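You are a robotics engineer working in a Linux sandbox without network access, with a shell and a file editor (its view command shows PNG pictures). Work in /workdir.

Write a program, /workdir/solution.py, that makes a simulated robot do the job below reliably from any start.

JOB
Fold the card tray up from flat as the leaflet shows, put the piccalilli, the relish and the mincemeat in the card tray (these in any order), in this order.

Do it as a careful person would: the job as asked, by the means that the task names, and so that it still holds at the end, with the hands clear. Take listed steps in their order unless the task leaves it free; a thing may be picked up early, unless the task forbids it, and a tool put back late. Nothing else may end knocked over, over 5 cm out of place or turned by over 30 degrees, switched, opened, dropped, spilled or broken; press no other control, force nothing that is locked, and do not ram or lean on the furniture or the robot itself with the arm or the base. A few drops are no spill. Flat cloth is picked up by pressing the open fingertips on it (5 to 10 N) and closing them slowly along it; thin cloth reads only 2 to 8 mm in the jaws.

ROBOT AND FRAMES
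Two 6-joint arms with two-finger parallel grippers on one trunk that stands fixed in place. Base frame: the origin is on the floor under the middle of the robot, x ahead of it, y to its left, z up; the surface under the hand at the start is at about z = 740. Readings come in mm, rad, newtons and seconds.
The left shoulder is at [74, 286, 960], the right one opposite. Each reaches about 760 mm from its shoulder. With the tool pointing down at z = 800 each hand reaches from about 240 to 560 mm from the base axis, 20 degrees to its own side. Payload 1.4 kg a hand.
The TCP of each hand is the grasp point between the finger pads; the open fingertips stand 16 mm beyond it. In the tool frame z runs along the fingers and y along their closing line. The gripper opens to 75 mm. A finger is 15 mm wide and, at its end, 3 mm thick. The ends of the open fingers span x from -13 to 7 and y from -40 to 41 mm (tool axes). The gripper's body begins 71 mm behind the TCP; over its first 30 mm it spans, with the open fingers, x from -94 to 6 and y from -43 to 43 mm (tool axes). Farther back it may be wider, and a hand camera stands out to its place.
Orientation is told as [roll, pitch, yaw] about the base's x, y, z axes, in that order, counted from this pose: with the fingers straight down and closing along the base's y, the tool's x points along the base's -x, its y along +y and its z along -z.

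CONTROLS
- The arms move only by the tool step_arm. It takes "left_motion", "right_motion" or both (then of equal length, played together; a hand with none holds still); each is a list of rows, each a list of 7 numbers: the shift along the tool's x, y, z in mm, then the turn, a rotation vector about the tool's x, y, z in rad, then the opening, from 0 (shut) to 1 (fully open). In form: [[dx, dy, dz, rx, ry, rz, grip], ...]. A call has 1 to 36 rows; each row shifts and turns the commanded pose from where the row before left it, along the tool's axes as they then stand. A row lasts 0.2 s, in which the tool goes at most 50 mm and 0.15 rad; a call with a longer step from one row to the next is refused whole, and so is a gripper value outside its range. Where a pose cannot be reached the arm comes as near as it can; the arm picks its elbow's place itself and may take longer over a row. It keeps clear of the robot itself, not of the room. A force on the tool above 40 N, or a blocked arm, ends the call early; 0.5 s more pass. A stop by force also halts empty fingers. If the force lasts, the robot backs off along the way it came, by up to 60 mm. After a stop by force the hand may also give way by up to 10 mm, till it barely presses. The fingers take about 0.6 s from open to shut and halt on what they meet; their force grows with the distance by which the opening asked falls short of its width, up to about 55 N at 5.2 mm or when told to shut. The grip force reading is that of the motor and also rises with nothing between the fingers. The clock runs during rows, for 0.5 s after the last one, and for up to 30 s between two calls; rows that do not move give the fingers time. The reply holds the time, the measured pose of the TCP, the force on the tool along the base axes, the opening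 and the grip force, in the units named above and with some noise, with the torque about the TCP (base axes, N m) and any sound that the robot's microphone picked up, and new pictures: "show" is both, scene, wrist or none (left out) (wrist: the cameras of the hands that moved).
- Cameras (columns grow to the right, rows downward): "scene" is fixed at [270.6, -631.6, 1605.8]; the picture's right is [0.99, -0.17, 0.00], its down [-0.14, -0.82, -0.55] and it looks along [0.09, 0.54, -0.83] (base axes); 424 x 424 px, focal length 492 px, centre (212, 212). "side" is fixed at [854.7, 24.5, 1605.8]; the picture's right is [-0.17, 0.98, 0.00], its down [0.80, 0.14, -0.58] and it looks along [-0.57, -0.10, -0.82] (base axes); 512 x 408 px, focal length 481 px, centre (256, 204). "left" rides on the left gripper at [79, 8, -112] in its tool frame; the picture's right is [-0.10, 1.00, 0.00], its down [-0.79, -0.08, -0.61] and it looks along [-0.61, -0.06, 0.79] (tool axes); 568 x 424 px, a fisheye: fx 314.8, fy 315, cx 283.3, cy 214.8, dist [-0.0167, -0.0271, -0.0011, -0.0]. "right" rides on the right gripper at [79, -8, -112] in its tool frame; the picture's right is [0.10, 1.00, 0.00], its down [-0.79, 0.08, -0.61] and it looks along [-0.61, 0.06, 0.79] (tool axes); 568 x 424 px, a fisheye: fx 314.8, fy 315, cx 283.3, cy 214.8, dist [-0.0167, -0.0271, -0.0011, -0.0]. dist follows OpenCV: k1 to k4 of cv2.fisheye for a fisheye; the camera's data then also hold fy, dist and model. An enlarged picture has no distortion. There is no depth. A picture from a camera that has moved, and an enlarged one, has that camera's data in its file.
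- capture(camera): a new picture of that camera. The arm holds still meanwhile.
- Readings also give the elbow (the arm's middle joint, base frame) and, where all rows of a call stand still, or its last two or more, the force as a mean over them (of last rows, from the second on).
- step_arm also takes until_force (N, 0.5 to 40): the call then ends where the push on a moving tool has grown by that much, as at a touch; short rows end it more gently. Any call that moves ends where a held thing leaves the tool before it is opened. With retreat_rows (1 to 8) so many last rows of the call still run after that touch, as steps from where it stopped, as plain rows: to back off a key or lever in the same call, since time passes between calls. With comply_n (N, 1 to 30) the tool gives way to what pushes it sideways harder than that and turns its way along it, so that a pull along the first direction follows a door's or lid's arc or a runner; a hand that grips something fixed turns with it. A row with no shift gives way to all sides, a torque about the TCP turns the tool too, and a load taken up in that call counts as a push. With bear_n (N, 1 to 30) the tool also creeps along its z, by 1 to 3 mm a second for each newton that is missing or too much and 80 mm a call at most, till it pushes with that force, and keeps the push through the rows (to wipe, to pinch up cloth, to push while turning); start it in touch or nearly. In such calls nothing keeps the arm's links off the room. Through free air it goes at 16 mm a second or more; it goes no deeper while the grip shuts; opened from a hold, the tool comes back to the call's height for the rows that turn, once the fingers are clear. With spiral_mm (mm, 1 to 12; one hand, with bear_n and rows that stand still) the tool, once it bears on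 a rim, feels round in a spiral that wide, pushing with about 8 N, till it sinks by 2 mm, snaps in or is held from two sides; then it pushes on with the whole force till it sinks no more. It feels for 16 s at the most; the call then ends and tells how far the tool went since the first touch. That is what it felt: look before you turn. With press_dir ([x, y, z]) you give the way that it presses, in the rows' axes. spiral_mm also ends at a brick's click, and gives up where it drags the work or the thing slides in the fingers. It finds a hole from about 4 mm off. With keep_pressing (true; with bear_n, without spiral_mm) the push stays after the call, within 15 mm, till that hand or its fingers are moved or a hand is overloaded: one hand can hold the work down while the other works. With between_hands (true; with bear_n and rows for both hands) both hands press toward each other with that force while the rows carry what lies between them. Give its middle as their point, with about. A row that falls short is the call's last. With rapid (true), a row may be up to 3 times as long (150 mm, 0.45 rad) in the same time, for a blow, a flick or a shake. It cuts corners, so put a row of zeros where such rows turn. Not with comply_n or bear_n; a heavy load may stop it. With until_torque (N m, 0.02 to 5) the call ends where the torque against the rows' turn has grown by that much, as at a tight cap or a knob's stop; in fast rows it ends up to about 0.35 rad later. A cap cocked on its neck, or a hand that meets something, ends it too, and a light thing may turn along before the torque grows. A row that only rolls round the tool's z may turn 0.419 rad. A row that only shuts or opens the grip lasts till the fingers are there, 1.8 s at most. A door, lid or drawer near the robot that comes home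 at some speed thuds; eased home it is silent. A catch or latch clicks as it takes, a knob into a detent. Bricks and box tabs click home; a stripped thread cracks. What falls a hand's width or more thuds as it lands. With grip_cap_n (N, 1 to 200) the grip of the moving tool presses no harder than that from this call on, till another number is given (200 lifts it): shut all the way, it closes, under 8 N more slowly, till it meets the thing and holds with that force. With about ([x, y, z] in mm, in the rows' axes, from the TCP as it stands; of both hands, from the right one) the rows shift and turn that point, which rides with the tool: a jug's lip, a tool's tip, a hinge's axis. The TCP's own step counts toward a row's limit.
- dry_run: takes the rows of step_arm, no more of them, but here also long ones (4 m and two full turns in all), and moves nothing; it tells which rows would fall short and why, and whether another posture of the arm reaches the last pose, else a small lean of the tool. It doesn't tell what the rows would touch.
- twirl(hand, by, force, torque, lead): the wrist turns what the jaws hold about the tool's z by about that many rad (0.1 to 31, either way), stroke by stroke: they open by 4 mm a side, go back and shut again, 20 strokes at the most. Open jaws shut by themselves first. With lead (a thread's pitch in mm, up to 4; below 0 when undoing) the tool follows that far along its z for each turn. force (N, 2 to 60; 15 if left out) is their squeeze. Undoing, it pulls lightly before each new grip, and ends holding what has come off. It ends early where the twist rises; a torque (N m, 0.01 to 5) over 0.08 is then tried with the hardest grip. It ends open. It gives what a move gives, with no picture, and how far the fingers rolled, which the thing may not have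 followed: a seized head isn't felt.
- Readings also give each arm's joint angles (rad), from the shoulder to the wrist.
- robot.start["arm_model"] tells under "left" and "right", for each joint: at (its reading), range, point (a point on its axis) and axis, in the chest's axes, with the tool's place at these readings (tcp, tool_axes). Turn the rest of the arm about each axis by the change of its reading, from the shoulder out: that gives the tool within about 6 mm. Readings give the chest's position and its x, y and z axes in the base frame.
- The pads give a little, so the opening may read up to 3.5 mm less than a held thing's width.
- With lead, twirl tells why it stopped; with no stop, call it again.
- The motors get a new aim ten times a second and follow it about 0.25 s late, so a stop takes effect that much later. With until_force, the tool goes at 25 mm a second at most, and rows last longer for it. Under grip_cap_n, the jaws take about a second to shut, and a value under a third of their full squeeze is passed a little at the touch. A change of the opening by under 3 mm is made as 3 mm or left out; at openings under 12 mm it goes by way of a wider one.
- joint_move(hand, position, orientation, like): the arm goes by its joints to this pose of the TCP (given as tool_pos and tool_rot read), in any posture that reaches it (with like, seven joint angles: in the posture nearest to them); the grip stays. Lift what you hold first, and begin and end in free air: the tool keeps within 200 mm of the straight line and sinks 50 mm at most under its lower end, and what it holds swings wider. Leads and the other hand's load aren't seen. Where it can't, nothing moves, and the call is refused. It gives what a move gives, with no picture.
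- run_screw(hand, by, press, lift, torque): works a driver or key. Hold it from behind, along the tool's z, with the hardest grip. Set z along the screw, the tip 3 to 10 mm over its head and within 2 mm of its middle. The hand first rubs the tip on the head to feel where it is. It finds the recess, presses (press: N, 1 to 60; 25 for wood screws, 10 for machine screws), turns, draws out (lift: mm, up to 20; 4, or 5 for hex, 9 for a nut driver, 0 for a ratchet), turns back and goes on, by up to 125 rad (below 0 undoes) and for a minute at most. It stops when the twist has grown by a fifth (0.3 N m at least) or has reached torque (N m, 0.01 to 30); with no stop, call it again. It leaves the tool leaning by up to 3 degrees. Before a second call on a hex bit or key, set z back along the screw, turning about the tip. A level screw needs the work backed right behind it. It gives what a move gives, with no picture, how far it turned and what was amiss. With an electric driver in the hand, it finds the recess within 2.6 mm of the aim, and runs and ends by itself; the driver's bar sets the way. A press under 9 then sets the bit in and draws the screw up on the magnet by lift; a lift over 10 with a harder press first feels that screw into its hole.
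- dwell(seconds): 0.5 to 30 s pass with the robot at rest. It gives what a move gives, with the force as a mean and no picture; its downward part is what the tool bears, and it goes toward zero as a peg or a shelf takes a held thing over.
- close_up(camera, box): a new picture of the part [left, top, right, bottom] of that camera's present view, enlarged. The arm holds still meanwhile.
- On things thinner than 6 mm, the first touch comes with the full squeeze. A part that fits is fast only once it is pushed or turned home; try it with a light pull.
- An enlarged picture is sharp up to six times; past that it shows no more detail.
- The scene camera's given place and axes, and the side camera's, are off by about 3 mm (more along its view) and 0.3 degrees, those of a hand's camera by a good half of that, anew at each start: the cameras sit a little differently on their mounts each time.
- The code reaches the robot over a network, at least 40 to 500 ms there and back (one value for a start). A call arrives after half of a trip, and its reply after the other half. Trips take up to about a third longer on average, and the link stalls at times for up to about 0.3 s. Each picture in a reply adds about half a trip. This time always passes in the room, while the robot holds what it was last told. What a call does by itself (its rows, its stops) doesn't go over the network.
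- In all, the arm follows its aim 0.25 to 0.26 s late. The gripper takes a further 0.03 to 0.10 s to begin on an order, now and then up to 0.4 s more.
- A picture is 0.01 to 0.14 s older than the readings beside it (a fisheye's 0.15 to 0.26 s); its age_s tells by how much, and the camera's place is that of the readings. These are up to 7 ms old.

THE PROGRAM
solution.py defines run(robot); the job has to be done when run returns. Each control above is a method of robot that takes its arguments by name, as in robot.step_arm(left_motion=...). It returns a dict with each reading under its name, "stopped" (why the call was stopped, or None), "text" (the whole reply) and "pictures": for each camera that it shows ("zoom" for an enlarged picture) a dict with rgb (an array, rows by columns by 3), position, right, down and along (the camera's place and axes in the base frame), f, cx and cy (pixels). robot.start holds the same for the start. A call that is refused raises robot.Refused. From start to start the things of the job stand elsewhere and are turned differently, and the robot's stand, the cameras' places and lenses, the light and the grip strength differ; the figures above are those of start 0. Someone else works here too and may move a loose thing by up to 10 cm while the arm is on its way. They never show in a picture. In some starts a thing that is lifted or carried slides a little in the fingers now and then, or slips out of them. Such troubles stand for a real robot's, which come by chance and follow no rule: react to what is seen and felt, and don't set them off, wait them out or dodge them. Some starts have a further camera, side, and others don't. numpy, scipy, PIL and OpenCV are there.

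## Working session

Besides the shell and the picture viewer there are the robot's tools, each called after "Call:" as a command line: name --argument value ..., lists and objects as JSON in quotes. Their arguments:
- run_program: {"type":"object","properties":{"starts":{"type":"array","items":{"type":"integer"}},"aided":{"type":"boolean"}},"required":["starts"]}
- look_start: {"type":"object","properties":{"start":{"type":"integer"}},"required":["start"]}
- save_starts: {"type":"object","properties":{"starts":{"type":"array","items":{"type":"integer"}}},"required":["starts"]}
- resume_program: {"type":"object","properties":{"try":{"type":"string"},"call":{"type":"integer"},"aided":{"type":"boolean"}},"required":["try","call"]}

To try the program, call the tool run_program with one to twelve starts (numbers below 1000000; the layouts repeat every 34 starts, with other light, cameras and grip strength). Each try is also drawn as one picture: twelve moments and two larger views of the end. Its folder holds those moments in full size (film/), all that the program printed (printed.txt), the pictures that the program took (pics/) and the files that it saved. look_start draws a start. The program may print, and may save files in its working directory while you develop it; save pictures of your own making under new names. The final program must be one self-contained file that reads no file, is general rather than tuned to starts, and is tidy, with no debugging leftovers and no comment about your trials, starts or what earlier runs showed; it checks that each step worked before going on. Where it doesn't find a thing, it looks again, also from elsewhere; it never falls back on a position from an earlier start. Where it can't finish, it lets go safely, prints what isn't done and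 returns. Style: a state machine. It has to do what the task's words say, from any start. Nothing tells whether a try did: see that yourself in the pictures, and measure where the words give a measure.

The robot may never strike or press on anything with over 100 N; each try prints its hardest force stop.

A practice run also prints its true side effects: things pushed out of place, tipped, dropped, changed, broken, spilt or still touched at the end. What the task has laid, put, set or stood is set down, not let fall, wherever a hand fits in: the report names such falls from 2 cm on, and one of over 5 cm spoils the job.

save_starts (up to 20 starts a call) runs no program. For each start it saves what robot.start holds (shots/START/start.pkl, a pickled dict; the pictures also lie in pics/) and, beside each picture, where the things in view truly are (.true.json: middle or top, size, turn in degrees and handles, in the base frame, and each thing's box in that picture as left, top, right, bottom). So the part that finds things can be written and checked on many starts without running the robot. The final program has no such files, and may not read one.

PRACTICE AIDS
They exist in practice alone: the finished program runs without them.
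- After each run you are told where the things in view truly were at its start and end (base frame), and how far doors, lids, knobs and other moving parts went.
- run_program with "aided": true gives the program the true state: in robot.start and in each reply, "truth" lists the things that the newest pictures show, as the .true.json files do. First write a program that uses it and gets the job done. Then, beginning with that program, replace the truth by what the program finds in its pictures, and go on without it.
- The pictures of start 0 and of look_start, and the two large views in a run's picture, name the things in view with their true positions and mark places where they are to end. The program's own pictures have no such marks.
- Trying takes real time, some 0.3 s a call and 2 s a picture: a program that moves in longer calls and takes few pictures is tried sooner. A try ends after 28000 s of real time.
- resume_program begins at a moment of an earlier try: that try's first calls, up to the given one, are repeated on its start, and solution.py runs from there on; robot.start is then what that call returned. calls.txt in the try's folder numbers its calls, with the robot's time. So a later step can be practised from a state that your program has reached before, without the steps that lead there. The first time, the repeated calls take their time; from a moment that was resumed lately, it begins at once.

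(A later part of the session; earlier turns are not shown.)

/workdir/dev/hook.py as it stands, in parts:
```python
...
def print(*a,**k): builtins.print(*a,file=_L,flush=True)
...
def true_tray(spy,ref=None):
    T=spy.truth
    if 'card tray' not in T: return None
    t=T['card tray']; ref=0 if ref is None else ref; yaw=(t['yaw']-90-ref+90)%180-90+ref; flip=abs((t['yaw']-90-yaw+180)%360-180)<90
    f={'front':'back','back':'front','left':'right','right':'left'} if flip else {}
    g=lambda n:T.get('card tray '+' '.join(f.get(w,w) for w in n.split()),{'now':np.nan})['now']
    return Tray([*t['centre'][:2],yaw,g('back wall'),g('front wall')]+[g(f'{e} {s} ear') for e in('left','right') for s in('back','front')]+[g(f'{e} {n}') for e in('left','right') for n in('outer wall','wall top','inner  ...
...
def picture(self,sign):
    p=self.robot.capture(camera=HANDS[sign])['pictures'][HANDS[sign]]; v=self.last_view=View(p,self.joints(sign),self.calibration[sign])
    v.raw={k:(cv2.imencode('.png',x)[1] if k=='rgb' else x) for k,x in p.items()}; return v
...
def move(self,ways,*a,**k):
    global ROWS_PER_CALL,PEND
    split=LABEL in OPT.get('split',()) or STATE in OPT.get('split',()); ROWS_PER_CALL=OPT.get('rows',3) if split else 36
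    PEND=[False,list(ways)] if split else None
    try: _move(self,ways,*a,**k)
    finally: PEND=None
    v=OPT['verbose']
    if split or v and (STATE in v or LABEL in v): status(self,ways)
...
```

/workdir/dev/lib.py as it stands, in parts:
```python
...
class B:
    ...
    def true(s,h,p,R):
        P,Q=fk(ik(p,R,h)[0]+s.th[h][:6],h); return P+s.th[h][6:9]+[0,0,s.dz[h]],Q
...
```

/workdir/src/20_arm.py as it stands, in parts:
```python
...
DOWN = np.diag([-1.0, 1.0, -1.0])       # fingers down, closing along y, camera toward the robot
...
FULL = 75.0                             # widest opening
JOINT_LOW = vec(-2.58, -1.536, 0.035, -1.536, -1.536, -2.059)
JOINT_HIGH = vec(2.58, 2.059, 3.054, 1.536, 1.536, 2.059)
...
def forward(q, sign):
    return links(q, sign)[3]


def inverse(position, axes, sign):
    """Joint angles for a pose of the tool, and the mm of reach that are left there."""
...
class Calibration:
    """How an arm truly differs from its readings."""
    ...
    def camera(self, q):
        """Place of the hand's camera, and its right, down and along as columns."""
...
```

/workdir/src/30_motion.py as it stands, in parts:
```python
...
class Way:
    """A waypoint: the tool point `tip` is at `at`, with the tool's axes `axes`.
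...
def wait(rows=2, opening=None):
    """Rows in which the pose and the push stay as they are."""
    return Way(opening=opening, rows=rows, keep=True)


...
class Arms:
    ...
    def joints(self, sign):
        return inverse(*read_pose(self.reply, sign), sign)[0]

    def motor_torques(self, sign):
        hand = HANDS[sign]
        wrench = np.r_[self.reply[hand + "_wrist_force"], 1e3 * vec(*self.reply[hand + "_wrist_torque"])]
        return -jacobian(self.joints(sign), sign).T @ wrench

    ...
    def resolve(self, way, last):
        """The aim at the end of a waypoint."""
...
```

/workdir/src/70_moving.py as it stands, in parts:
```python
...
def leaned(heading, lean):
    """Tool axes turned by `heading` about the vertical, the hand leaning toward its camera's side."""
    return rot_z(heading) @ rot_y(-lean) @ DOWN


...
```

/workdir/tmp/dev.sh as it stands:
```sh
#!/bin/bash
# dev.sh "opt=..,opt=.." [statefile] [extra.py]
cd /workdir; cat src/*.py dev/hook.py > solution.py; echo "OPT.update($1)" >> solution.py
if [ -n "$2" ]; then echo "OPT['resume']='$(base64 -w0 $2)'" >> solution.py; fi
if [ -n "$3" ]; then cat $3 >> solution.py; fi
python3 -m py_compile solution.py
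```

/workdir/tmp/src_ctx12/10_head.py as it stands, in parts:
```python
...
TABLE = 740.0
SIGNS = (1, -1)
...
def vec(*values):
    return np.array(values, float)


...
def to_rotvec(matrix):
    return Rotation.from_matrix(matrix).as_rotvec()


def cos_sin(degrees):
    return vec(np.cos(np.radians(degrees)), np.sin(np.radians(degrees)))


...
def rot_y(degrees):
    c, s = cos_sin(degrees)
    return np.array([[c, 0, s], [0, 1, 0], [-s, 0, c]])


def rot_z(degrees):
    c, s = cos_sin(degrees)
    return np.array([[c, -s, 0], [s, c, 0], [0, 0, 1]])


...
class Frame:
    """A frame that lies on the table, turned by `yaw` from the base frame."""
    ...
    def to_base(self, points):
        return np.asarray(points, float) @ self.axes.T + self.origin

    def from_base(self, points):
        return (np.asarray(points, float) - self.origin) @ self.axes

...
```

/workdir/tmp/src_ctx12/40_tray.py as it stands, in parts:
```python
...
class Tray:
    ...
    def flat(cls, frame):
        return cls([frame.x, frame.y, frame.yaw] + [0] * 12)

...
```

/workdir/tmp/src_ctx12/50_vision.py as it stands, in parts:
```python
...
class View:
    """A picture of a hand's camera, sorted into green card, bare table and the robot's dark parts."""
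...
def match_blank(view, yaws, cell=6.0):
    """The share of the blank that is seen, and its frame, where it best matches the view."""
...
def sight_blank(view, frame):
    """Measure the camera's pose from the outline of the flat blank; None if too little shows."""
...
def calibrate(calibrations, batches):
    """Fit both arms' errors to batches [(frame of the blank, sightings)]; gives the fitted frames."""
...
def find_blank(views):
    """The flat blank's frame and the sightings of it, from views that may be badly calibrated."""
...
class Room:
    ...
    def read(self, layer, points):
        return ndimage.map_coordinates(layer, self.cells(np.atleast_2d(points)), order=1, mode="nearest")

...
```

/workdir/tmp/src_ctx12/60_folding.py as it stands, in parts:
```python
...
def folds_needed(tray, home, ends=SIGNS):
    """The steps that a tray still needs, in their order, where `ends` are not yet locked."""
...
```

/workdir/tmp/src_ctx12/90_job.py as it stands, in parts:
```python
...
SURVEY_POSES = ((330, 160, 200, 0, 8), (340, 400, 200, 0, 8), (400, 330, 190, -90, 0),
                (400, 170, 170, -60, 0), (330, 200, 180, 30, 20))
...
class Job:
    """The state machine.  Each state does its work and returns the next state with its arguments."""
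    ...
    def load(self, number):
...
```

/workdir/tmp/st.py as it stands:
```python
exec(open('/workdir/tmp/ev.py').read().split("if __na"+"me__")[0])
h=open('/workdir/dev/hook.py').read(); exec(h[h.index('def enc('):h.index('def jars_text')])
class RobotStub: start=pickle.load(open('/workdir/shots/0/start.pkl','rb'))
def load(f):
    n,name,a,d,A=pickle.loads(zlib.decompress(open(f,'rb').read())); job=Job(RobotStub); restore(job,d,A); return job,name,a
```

```bash
cd /workdir; cat > dev/x24.py <<'E'
def probe(self):
    a=self.arms; a.frame=Frame(); out=[]
    def at(s,swing,lean,z,spare,heading=-90):
        R=rot_z(s*swing)@rot_y(-lean)@rot_z(s*heading)@DOWN
        for r in np.arange(230,760,1.):
            P=vec(60,300*s,TABLE+z)+r*vec(*cos_sin(s*swing),0)
            if inverse(P,R,s)[1]<spare: break
        return Way(P-vec(0,0,TABLE),R,FULL,4,np.zeros(3))
    def shot(tag):
        for s in SIGNS:
            v=a.picture(s); out.append((tag,s,v.raw,v.joints,inverse(*a.aim[s].command,s)[0],a.motor_torques(s)))
    try:
        for pose in SURVEY_POSES:
            a.move({s:[Way((pose[0],s*pose[1],pose[2]),leaned(s*pose[3],pose[4]),FULL),wait(3)] for s in SIGNS}); shot(('survey',))
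        for lean in (0,24,48):
            for spare in (170,110,60,35,24,16,9,4):
                a.move({s:[at(s,-4 if s>0 else 0,lean,130,spare),wait(4)] for s in SIGNS}); shot((lean,spare))
            a.move({s:[at(s,0,lean,130,100)] for s in SIGNS})
    except Trouble as t: print(t)
    pickle.dump((out,true_tray(a.robot).values),open('probe3.pkl','wb'))
    return None
Job.survey=probe
E
tmp/dev.sh "" "" dev/x24.py; python3 - <<'E'
import json,glob
for f in glob.glob('/workdir/shots/16/pics/*true.json')[:9]:
    for t in json.load(open(f)) if isinstance(json.load(open(f)),list) else json.load(open(f)).get('things',[]):
        if t['name']=='leaflet': print(t)
E
```

```text
(no output)
```

Call:
run_program --starts '[50]' --aided true

```text
start 50: the program ran to its end; ended at 44 s after 37 calls; force stops 1, the hardest at 40 N; side effects: none; picture: runs/104_start50/film.png
truly, at the start (base frame, mm): card tray middle [423.0, -80.0, 741.0], turned -88.0 degrees; piccalilli middle [611.0, 129.0, 775.0], turned -23.0 degrees; card tray inside top [427.0, -80.0, 743.0], turned -88.0 degrees; relish middle [663.0, -196.0, 775.0], turned 135.0 degrees; mincemeat middle [625.0, 16.0, 775.0], turned 20.0 degrees; card tray left front ear middle [338.0, 51.0, 741.0], turned to -0.0 degrees (shut 90.0, open 0.0); card tray left inner wall middle [415.0, 112.0, 741.0], turned to -0.0 degrees (shut 90.0, open 0.0); card tray left wall top middle [416.0, 85.0, 741.0], turned to -0.0 degrees (shut 90.0, open 0.0); card tray left outer wall middle [417.0, 58.0, 741.0], turned to 0.0 degrees (shut 90.0, open 0.0); card tray right front ear middle [349.0, -217.0, 741.0], turned to 0.0 degrees (shut 90.0, open 0.0); card tray front wall middle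 [342.0, -83.0, 741.0], turned to -0.0 degrees (shut 90.0, open 0.0); card tray left back ear middle [496.0, 58.0, 741.0], turned to 0.0 degrees (shut 90.0, open 0.0); card tray right outer wall middle [428.0, -217.0, 741.0], turned to 0.0 degrees (shut 90.0, open 0.0); card tray right wall top middle [429.0, -244.0, 741.0], turned to -0.0 degrees (shut 90.0, open 0.0); card tray right inner wall middle [431.0, -271.0, 741.0], turned to -0.0 degrees (shut 90.0, open 0.0); card tray back wall middle [503.0, -76.0, 741.0], turned to -0.0 degrees (shut 90.0, open 0.0)
truly, at the end (base frame, mm): card tray middle [423.0, -80.0, 741.0], turned -88.0 degrees; piccalilli middle [611.0, 129.0, 775.0], turned -23.0 degrees; card tray inside top [427.0, -80.0, 743.0], turned -88.0 degrees; relish middle [663.0, -196.0, 775.0], turned 135.0 degrees; mincemeat middle [625.0, 16.0, 775.0], turned 20.0 degrees; card tray right back ear middle [507.0, -211.0, 741.0], turned to -0.0 degrees (shut 90.0, open 0.0); card tray right inner wall middle [431.0, -271.0, 741.0], turned to -0.0 degrees (shut 90.0, open 0.0); card tray right wall top middle [429.0, -244.0, 741.0], turned to -0.0 degrees (shut 90.0, open 0.0); card tray right outer wall middle [428.0, -217.0, 741.0], turned to 0.0 degrees (shut 90.0, open 0.0); card tray left inner wall middle [415.0, 112.0, 741.0], turned to -0.0 degrees (shut 90.0, open 0.0); card tray left back ear middle [496.0, 58.0, 741.0], turned to 0.0 degrees (shut 90.0, open 0.0); card tray left wall top middle [416.0, 85.0, 741.0], turned to -0.0 degrees (shut 90.0, open 0.0); card tray back wall middle [503.0, -76.0, 741.0], turned to -0.0 degrees (shut 90.0, open 0.0); card tray left outer wall middle [417.0, 58.0, 741.0], turned to 0.0 degrees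 (shut 90.0, open 0.0); card tray right front ear middle [349.0, -217.0, 741.0], turned to 0.0 degrees (shut 90.0, open 0.0); leaflet middle [812.0, 93.0, 873.0], turned -99.0 degrees
truly, parts that move: card tray left front ear turns from 90 (shut) to 0 (open) degrees: -0 at the start, -0 to -0 on the way, -0 at the end; card tray left inner wall turns from 90 (shut) to 0 (open) degrees: -0 at the start, -0 to -0 on the way, -0 at the end; card tray left wall top turns from 90 (shut) to 0 (open) degrees: -0 at the start, -0 to -0 on the way, -0 at the end; card tray left outer wall turns from 90 (shut) to 0 (open) degrees: 0 at the start, 0 to 0 on the way, 0 at the end; card tray right front ear turns from 90 (shut) to 0 (open) degrees: 0 at the start, 0 to 0 on the way, 0 at the end; card tray front wall turns from 90 (shut) to 0 (open) degrees: -0 at the start, -0 to -0 on the way, -0 at the end; card tray left back ear turns from 90 (shut) to 0 (open) degrees: 0 at the start, 0 to 0 on the way, 0 at the end; card tray right outer wall turns from 90 (shut) to 0 (open) degrees: 0 at the start, 0 to 0 on the way, 0 at the end
```

```bash
cd /workdir; cut -c1-220 runs/104_start50/log.txt; cat > tmp/c2.py <<'E'
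exec(open('/workdir/tmp/ev.py').read().split("if __name__")[0])
out,true=pickle.load(open(sys.argv[1],'rb')); F=Frame(*true[:3]); print(F)
C={s:Calibration(s) for s in SIGNS}; V=[]
for tag,s,p,q,qc,tq in out:
    p=dict(p); p['rgb']=cv2.imdecode(p['rgb'],1); V.append(View(p,q,C[s]))
fr,S=find_blank(V[:10]); 
for _ in range(2): fr=calibrate(C,[(fr,S)])[0]; S=[x for v in V[:10] if (x:=sight_blank(v,fr))]
R=[]
for (tag,s,p,q,qc,tq),v in zip(out,V):
    share,own=match_blank(v,fr.yaw+np.arange(-12,13,3)); seen=sight_blank(v,own) if share>.25 else None
    if not seen: print(tag,s,'none %.2f'%share); continue
    place,axes=F.to_base(seen.place),F.axes@seen.axes; p0,a0=Calibration(s).camera(q); P,A=forward(q,s)
    rot=axes@a0.T; At=rot@A; c=C[s].values; Pt=place-At@(vec(79,8*s,-112)+c[9:12]); sw=rot_z(np.degrees(q[0]))
    pm,am=v.camera(); pm=F.to_base(fr.from_base(pm)); am=F.axes@fr.axes.T@am
    qt,spt=inverse(Pt,At,s)
    R.append((tag,s,q,Pt,At)); print(tag,s,'q',np.degrees(q)[1:4].round(),'q-qc',np.degrees(q-qc)[1:4].round(1),'tcp err',((Pt-P)@sw).round(),'rot',(np.degrees(to_rotvec(rot))@sw).round(1),'| model err',((place-pm)@sw).round(),(np.degrees(to_rotvec(axes@am.T))@sw).round(1),'| dq',np.degrees(qt-q).round(1))
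pickle.dump(R,open('/workdir/tmp/c2.pkl','wb'))
E
python3 tmp/c2.py runs/104_start50/probe3.pkl | sort -s -t')' -k2.1,2.3 | cut -c1-230
```

```text
   #37 step_arm stopped in row 7 (right hand): the force on the tool passed its limit at 40 N (the readings are from after the
stopped in row 7 (right hand): the force on the tool passed its limit at 40 N (the readings are from after the stop); the commanded pose is now the measured one
Not done: the blank was not found; 3 of the jars are not in the tray
end #37 t44 clicks 0
('survey',) -1 q [ 8. 99. 65.] q-qc [-0.2 -0.4  0.6] tcp err [-3. -6. -3.] rot [-1.7  4.5 -0.5] | model err [-2.  1. -3.] [-0.2 -0.3  0.2] | dq [-0.2  3.5 -3.3  4.3  1.7  0.1]
('survey',) -1 q [  7. 102.  63.] q-qc [-0.2  0.3 -0.3] tcp err [-6.  8.  1.] rot [-1.   5.  -0.8] | model err [ 0. -0.  1.] [ 0.3  0.2 -0.2] | dq [ 1.8  3.4 -3.7  5.2  1.1  2.5]
('survey',) -1 q [16. 95. 69.] q-qc [ 0.4 -0.  -0.4] tcp err [-3.  1.  1.] rot [-1.3  4.8 -0.5] | model err [-1. -0.  1.] [-0.  -0.1 -0. ] | dq [ 0.7  3.8 -4.9  5.8  1.2  1.2]
('survey',) -1 q [29. 80. 71.] q-qc [ 0.1 -0.1 -0.1] tcp err [-1. -6.  3.] rot [-1.4  4.8 -0.3] | model err [1. 1. 0.] [-0.1  0.   0.1] | dq [-0.3  4.6 -6.8  6.9  1.5  0.1]
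('survey',) -1 q [ -2. 116.  54.] q-qc [ 0.3 -0.1 -0. ] tcp err [-3. -7. -4.] rot [-1.4  4.4 -0.7] | model err [-1. -1. -2.] [-0.  -0.3 -0. ] | dq [-0.6  3.7 -2.9  3.6  1.5 -0.2]
(0, 170) -1 q [ 18. 109.  52.] q-qc [ 0.1 -0.2 -0.2] tcp err [-3.  1.  0.] rot [-1.3  4.3 -0.2] | model err [-1.  2.  0.] [-0.1 -0.5  0.2] | dq [ 0.8  3.2 -3.9  5.1  1.2  1.1]
(0, 110) -1 q [31. 91. 58.] q-qc [-0.3  0.5 -0.7] tcp err [-3.  2.  2.] rot [-1.3  4.3 -0.2] | model err [-1.  2.  2.] [-0.1 -0.5  0.2] | dq [ 0.7  3.4 -5.3  6.3  1.2  1. ]
(0, 60) -1 q [43. 70. 66.] q-qc [-0.3  0.5 -0.6] tcp err [-3.  2.  0.] rot [-1.1  4.6 -0.3] | model err [-1.  2.  0.] [ 0.2 -0.3  0.2] | dq [ 0.6  4.5 -7.6  7.7  1.   0.9]
(0, 35) -1 q [51. 56. 73.] q-qc [-0.2  0.2 -0.3] tcp err [-4.  2. -0.] rot [-0.8  4.6 -0.4] | model err [-2.  1. -1.] [ 0.4 -0.3  0.1] | dq [ 0.5  5.6 -9.9  8.9  0.7  0.9]
(0, 24) -1 q [55. 49. 76.] q-qc [-0.2  0.1 -0.3] tcp err [-5.  2. -0.] rot [-1.   4.7 -0.3] | model err [-2.  2. -1.] [ 0.2 -0.2  0.2] | dq [  0.5   6.7 -12.2  10.2   1.    0.8]
(0, 16) -1 q [59. 42. 77.] q-qc [-0. -0. -2.] tcp err [-7.  2. -2.] rot [-1.   4.4 -0.4] | model err [-5.  1. -2.] [ 0.3 -0.5  0.1] | dq [  0.5   7.  -12.9  10.3   0.9   0.9]
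(0, 9) -1 q [62. 35. 75.] q-qc [-0.2  0.3 -7.6] tcp err [-9.  2. -4.] rot [-1.2  4.2 -0.3] | model err [-7.  2. -2.] [ 0.  -0.7  0.3] | dq [  0.6   6.7 -12.2   9.7   1.2   0.8]
('survey',) 1 q [  8. 100.  65.] q-qc [-0.3  0.2  0.3] tcp err [  2. -11.   7.] rot [-0.8 -5.  -2.6] | model err [-0. -0. -1.] [ 0.  -0.1 -0.2] | dq [-1.6 -4.1  3.  -3.9  0.8  0.8]
('survey',) 1 q [  7. 102.  63.] q-qc [-0.2  0.8 -0.5] tcp err [ 4.  8. 11.] rot [-0.5 -5.5 -2.3] | model err [-1.  0.  3.] [ 0.2 -0.2  0. ] | dq [ 1.6 -4.3  2.3 -3.3  1.3  3.8]
('survey',) 1 q [15. 95. 69.] q-qc [-0.1  0.1 -0.4] tcp err [ 4. -2.  9.] rot [-1.1 -5.6 -2.2] | model err [-1.  0.  1.] [ 0.1 -0.1  0.1] | dq [ 0.2 -4.8  4.1 -4.8  1.2  2.3]
('survey',) 1 q [29. 80. 70.] q-qc [ 0.1  0.1 -0.3] tcp err [  4. -10.   4.] rot [-1.  -5.2 -2.1] | model err [ 0. -0.  0.] [0.  0.1 0.1] | dq [-1.2 -4.4  5.  -5.7  1.   0.8]
('survey',) 1 q [ -2. 116.  53.] q-qc [ 0.4 -0.3 -0.3] tcp err [ 2. -9. 11.] rot [-0.9 -4.3 -2.3] | model err [ 0.  1. -0.] [-0.2  0.1 -0. ] | dq [-1.2 -4.1  2.  -2.5  1.1  0.9]
(0, 170) 1 q [ 18. 109.  53.] q-qc [-0.1 -0.1  0. ] tcp err [ 1. -8.  0.] rot [-2.2 -6.4 -2. ] | model err [-5.  1. -8.] [-1.1 -1.   0.1] | dq [-0.2 -5.5  7.  -7.8  2.3  1.7]
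(0, 110) 1 q [31. 90. 59.] q-qc [-0.3  0.3 -0.1] tcp err [ 4. -6.  8.] rot [-1.  -5.3 -2.4] | model err [ 1. -1.  1.] [ 0.2  0.1 -0.2] | dq [-0.5 -4.7  5.4 -5.9  1.   1.8]
(0, 60) 1 none 0.32
(0, 35) 1 none 0.28
(0, 24) 1 none 0.27
(0, 16) 1 none 0.26
(0, 9) 1 none 0.24
Frame(x=np.float64(423.0), y=np.float64(-80.0), yaw=np.float64(2.0))
```

```bash
cd /workdir; python3 - <<'E'
p='/workdir/dev/x24.py'; s=open(p).read()
s=s.replace("for lean in (0,24,48):","for lean in (24,48,62):").replace("(170,110,60,35,24,16,9,4)","(220,170,110,60,35,24,16,9)").replace("at(s,-4 if s>0 else 0,lean,130,spare)","at(s,-12 if s>0 else -3,lean,130 if s<0 else 150,spare if s<0 else max(spare,60),-115 if lean<60 else -100)")
open(p,'w').write(s)
E
tmp/dev.sh "" "" dev/x24.py
```

```text
(no output)
```

Call:
run_program --starts '[50]' --aided true

```text
start 50: the program ran to its end; ended at 97 s after 90 calls; force stops 0; side effects: none; picture: runs/105_start50/film.png
truly, at the start (base frame, mm): card tray middle [423.0, -80.0, 741.0], turned -88.0 degrees; piccalilli middle [611.0, 129.0, 775.0], turned -23.0 degrees; card tray inside top [427.0, -80.0, 743.0], turned -88.0 degrees; relish middle [663.0, -196.0, 775.0], turned 135.0 degrees; mincemeat middle [625.0, 16.0, 775.0], turned 20.0 degrees; card tray left front ear middle [338.0, 51.0, 741.0], turned to -0.0 degrees (shut 90.0, open 0.0); card tray left inner wall middle [415.0, 112.0, 741.0], turned to -0.0 degrees (shut 90.0, open 0.0); card tray left wall top middle [416.0, 85.0, 741.0], turned to -0.0 degrees (shut 90.0, open 0.0); card tray left outer wall middle [417.0, 58.0, 741.0], turned to 0.0 degrees (shut 90.0, open 0.0); card tray right front ear middle [349.0, -217.0, 741.0], turned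 to 0.0 degrees (shut 90.0, open 0.0); card tray front wall middle [342.0, -83.0, 741.0], turned to -0.0 degrees (shut 90.0, open 0.0); card tray left back ear middle [496.0, 58.0, 741.0], turned to 0.0 degrees (shut 90.0, open 0.0); card tray right outer wall middle [428.0, -217.0, 741.0], turned to 0.0 degrees (shut 90.0, open 0.0); card tray right wall top middle [429.0, -244.0, 741.0], turned to -0.0 degrees (shut 90.0, open 0.0); card tray right inner wall middle [431.0, -271.0, 741.0], turned to -0.0 degrees (shut 90.0, open 0.0); card tray back wall middle [503.0, -76.0, 741.0], turned to -0.0 degrees (shut 90.0, open 0.0)
truly, at the end (base frame, mm): card tray middle [423.0, -80.0, 741.0], turned -88.0 degrees; piccalilli middle [611.0, 129.0, 775.0], turned -23.0 degrees; card tray inside top [427.0, -80.0, 743.0], turned -88.0 degrees; relish middle [663.0, -196.0, 775.0], turned 135.0 degrees; mincemeat middle [625.0, 16.0, 775.0], turned 20.0 degrees; leaflet middle [812.0, 93.0, 873.0], turned -99.0 degrees; card tray right back ear middle [507.0, -211.0, 741.0], turned to -0.0 degrees (shut 90.0, open 0.0); card tray left back ear middle [496.0, 58.0, 741.0], turned to 0.0 degrees (shut 90.0, open 0.0); card tray right inner wall middle [431.0, -271.0, 741.0], turned to -0.0 degrees (shut 90.0, open 0.0); card tray right wall top middle [429.0, -244.0, 741.0], turned to -0.0 degrees (shut 90.0, open 0.0); card tray back wall middle [503.0, -76.0, 741.0], turned to -0.0 degrees (shut 90.0, open 0.0); card tray right outer wall middle [428.0, -217.0, 741.0], turned to 0.0 degrees (shut 90.0, open 0.0); card tray left inner wall middle [415.0, 112.0, 741.0], turned to -0.0 degrees (shut 90.0, open 0.0); card tray left wall top middle [416.0, 85.0, 741.0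], turned to -0.0 degrees (shut 90.0, open 0.0); card tray left outer wall middle [417.0, 58.0, 741.0], turned to 0.0 degrees (shut 90.0, open 0.0); card tray right front ear middle [349.0, -217.0, 741.0], turned to 0.0 degrees (shut 90.0, open 0.0)
truly, parts that move: card tray left front ear turns from 90 (shut) to 0 (open) degrees: -0 at the start, -0 to -0 on the way, -0 at the end; card tray left inner wall turns from 90 (shut) to 0 (open) degrees: -0 at the start, -0 to -0 on the way, -0 at the end; card tray left wall top turns from 90 (shut) to 0 (open) degrees: -0 at the start, -0 to -0 on the way, -0 at the end; card tray left outer wall turns from 90 (shut) to 0 (open) degrees: 0 at the start, 0 to 0 on the way, 0 at the end; card tray right front ear turns from 90 (shut) to 0 (open) degrees: 0 at the start, 0 to 0 on the way, 0 at the end; card tray front wall turns from 90 (shut) to 0 (open) degrees: -0 at the start, -0 to -0 on the way, -0 at the end; card tray left back ear turns from 90 (shut) to 0 (open) degrees: 0 at the start, 0 to 0 on the way, 0 at the end; card tray right outer wall turns from 90 (shut) to 0 (open) degrees: 0 at the start, 0 to 0 on the way, 0 at the end
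```

```bash
cd /workdir; cut -c1-220 runs/105_start50/log.txt; python3 tmp/c2.py runs/105_start50/probe3.pkl | sort -s -t')' -k2.1,2.3 | grep -v "survey\|none" | cut -c1-230
```

```text
Not done: the blank was not found; 3 of the jars are not in the tray
end #90 t97 clicks 0
(24, 170) -1 q [ 23. 110.  23.] q-qc [-0.2  0.4 -0.8] tcp err [ -1.  -3. -12.] rot [ 0.8  5.3 -0.7] | model err [ 1. -6. -4.] [1.7 0.4 0.1] | dq [-0.7  3.9 -5.3  6.8 -0.7  0.3]
(24, 60) -1 q [47. 70. 39.] q-qc [-0.3  0.3 -0.5] tcp err [ -2.   1. -11.] rot [-0.8  5.  -0.7] | model err [-1.  2. -1.] [0.1 0.1 0.2] | dq [ 0.5  4.9 -8.2  8.5  1.2  0.8]
(24, 35) -1 q [54. 56. 45.] q-qc [-0.4  0.4 -0.7] tcp err [-2.  2. -8.] rot [-0.9  4.7 -0.6] | model err [-2.  3.  2.] [ 0.1 -0.1  0.2] | dq [  0.5   5.7 -10.7   9.8   1.2   0.7]
(24, 24) -1 q [59. 48. 48.] q-qc [-0.1  0.1 -0.5] tcp err [ -4.   2. -11.] rot [-0.9  4.9 -0.6] | model err [-2.  3. -1.] [-0.   0.   0.3] | dq [  0.6   7.2 -13.2  11.    1.3   0.7]
(24, 16) -1 q [62. 41. 52.] q-qc [-0.  -0.3 -0.4] tcp err [-5.  2. -9.] rot [-0.9  4.7 -0.5] | model err [-5.  2.  1.] [ 0.1 -0.2  0.3] | dq [  0.5   8.1 -15.6  12.2   1.2   0.6]
(24, 9) -1 q [66. 34. 55.] q-qc [ 0.1 -0.4 -0.3] tcp err [-10.   1.  -8.] rot [-0.9  4.4 -0.7] | model err [-10.   2.   1.] [ 0.  -0.5  0.2] | dq [  0.5   5.7 -11.    9.8   1.2   0.7]
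(24, 220) 1 q [  8. 124.  25.] q-qc [-0.1 -0.2  0.4] tcp err [ -0. -12.  18.] rot [ 0.6 -5.1 -2.7] | model err [-2. -3.  1.] [ 0.9  0.2 -0.1] | dq [-1.8 -5.   3.9 -4.  -0.3  1.1]
Frame(x=np.float64(423.0), y=np.float64(-80.0), yaw=np.float64(2.0))
```

```bash
cd /workdir; cat > tmp/j3.py <<'E'
exec(open('/workdir/tmp/st.py').read())
import glob
Q0=vec(0,.5,1.4,np.pi-1.9,0,0)
def truej(C,q):
    z=C.values[:6]; sh=forward(Q0,C.sign)[0]-forward(Q0+z,C.sign)[0]; P,A=forward(q+z,C.sign); return inverse(P+sh,A,C.sign)
class Reh(Rehearsal):
    def move(self,ways,carrying=False):
        for s,path in ways.items():
            for w in path:
                a=self.aim[s]=self.resolve(w,self.aim[s]); C=self.calibration[s]; q0,sp0=C.joints(a.position,a.axes); q,sp=truej(C,q0)
                m=np.degrees(np.minimum(JOINT_HIGH-q,q-JOINT_LOW))[3:]; key=self.label; W=self.worst.setdefault(key,[99,99,99])
                W[:]=np.minimum(W,[sp,m.min(),sp0])
if __name__=='__main__':
  for run in sorted(glob.glob('/workdir/runs/103_*'))+sorted(glob.glob('/workdir/runs/098_*'))+sorted(glob.glob('/workdir/runs/095_*')):
    job,_,_=load(sorted(glob.glob(run+'/state*.pkl'))[-1]); r=Reh(job.arms,job.home); r.worst={}; tray=Tray.flat(job.home)
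    for step,*a in folds_needed(Tray.flat(job.home),job.home):
        r.label=step.__name__+''.join('+' if x>0 else '-' for x in a if not isinstance(x,Frame)); tray=step(r,tray,*a)
    print(run[-7:],astuple(job.home)[:2],[np.degrees(job.arms.calibration[s].values[3]).round(1).tolist() for s in SIGNS],*['%s sp%.0f j%.0f rd%.0f;'%(k,*v) for k,v in r.worst.items() if v[0]<15 or v[1]<3 or v[2]<15])
E
python3 tmp/j3.py
```

```text
start19 (356, -80) [-0.3, 1.5] fold_ear++ sp14 j8 rd11;
start24 (392, -10) [0.4, 3.8] fold_ear++ sp3 j0 rd6;
start36 (392, -10) [5.9, -3.5] fold_ear++ sp7 j5 rd29;
start39 (392, -10) [-1.8, -3.0]
start41 (392, -10) [-3.7, 0.8] fold_ear++ sp24 j12 rd10;
start45 (392, -10) [-0.7, 3.5] fold_ear++ sp11 j6 rd10;
start50 (392, 25) [-5.1, 4.6] press_wall- sp10 j5 rd31; fold_ear++ sp35 j15 rd12;
start55 (392, -10) [0.9, -1.9]
start60 (392, -10) [-1.0, -2.9]
start63 (392, -10) [-0.6, 0.0] fold_ear++ sp13 j7 rd15;
start64 (392, -10) [-1.8, -3.1]
start67 (392, -10) [2.2, 3.3] fold_ear++ sp2 j-1 rd11;
start18 (392, -10) [2.3, -3.7] fold_ear++ sp14 j8 rd25;
start19 (356, -80) [-0.5, 0.8] fold_ear++ sp16 j10 rd14;
start22 (392, -10) [1.9, -1.4] fold_ear++ sp10 j6 rd19;
start23 (380, -10) [-0.3, 2.4]
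start24 (392, -10) [0.4, 3.6] fold_ear++ sp2 j0 rd5;
start25 (392, -10) [1.1, -2.7]
start27 (392, -45) [-3.0, 0.7] fold_ear++ sp16 j11 rd2;
start28 (392, -10) [3.9, -0.5] fold_ear++ sp9 j5 rd23;
start31 (392, -10) [1.5, 4.5] fold_ear++ sp5 j2 rd10;
start32 (392, -10) [-0.8, 4.0] fold_ear++ sp10 j6 rd6;
_start0 (392, -10) [-0.1, 1.3] fold_ear++ sp16 j9 rd12;
start12 (392, -10) [-4.9, -0.7] fold_ear++ sp30 j14 rd10;
start13 (392, 25) [-2.9, 4.0] raise_wall- sp12 j7 rd28;
start14 (392, -10) [1.9, -0.7] fold_ear++ sp11 j6 rd19;
start15 (380, -10) [-1.8, 1.0]
start17 (392, -10) [3.5, 1.2] fold_ear++ sp2 j-0 rd17;
_start8 (392, -10) [1.5, 2.4] fold_ear++ sp-3 j-5 rd5;
_start9 (392, -10) [0.9, -1.1]
```

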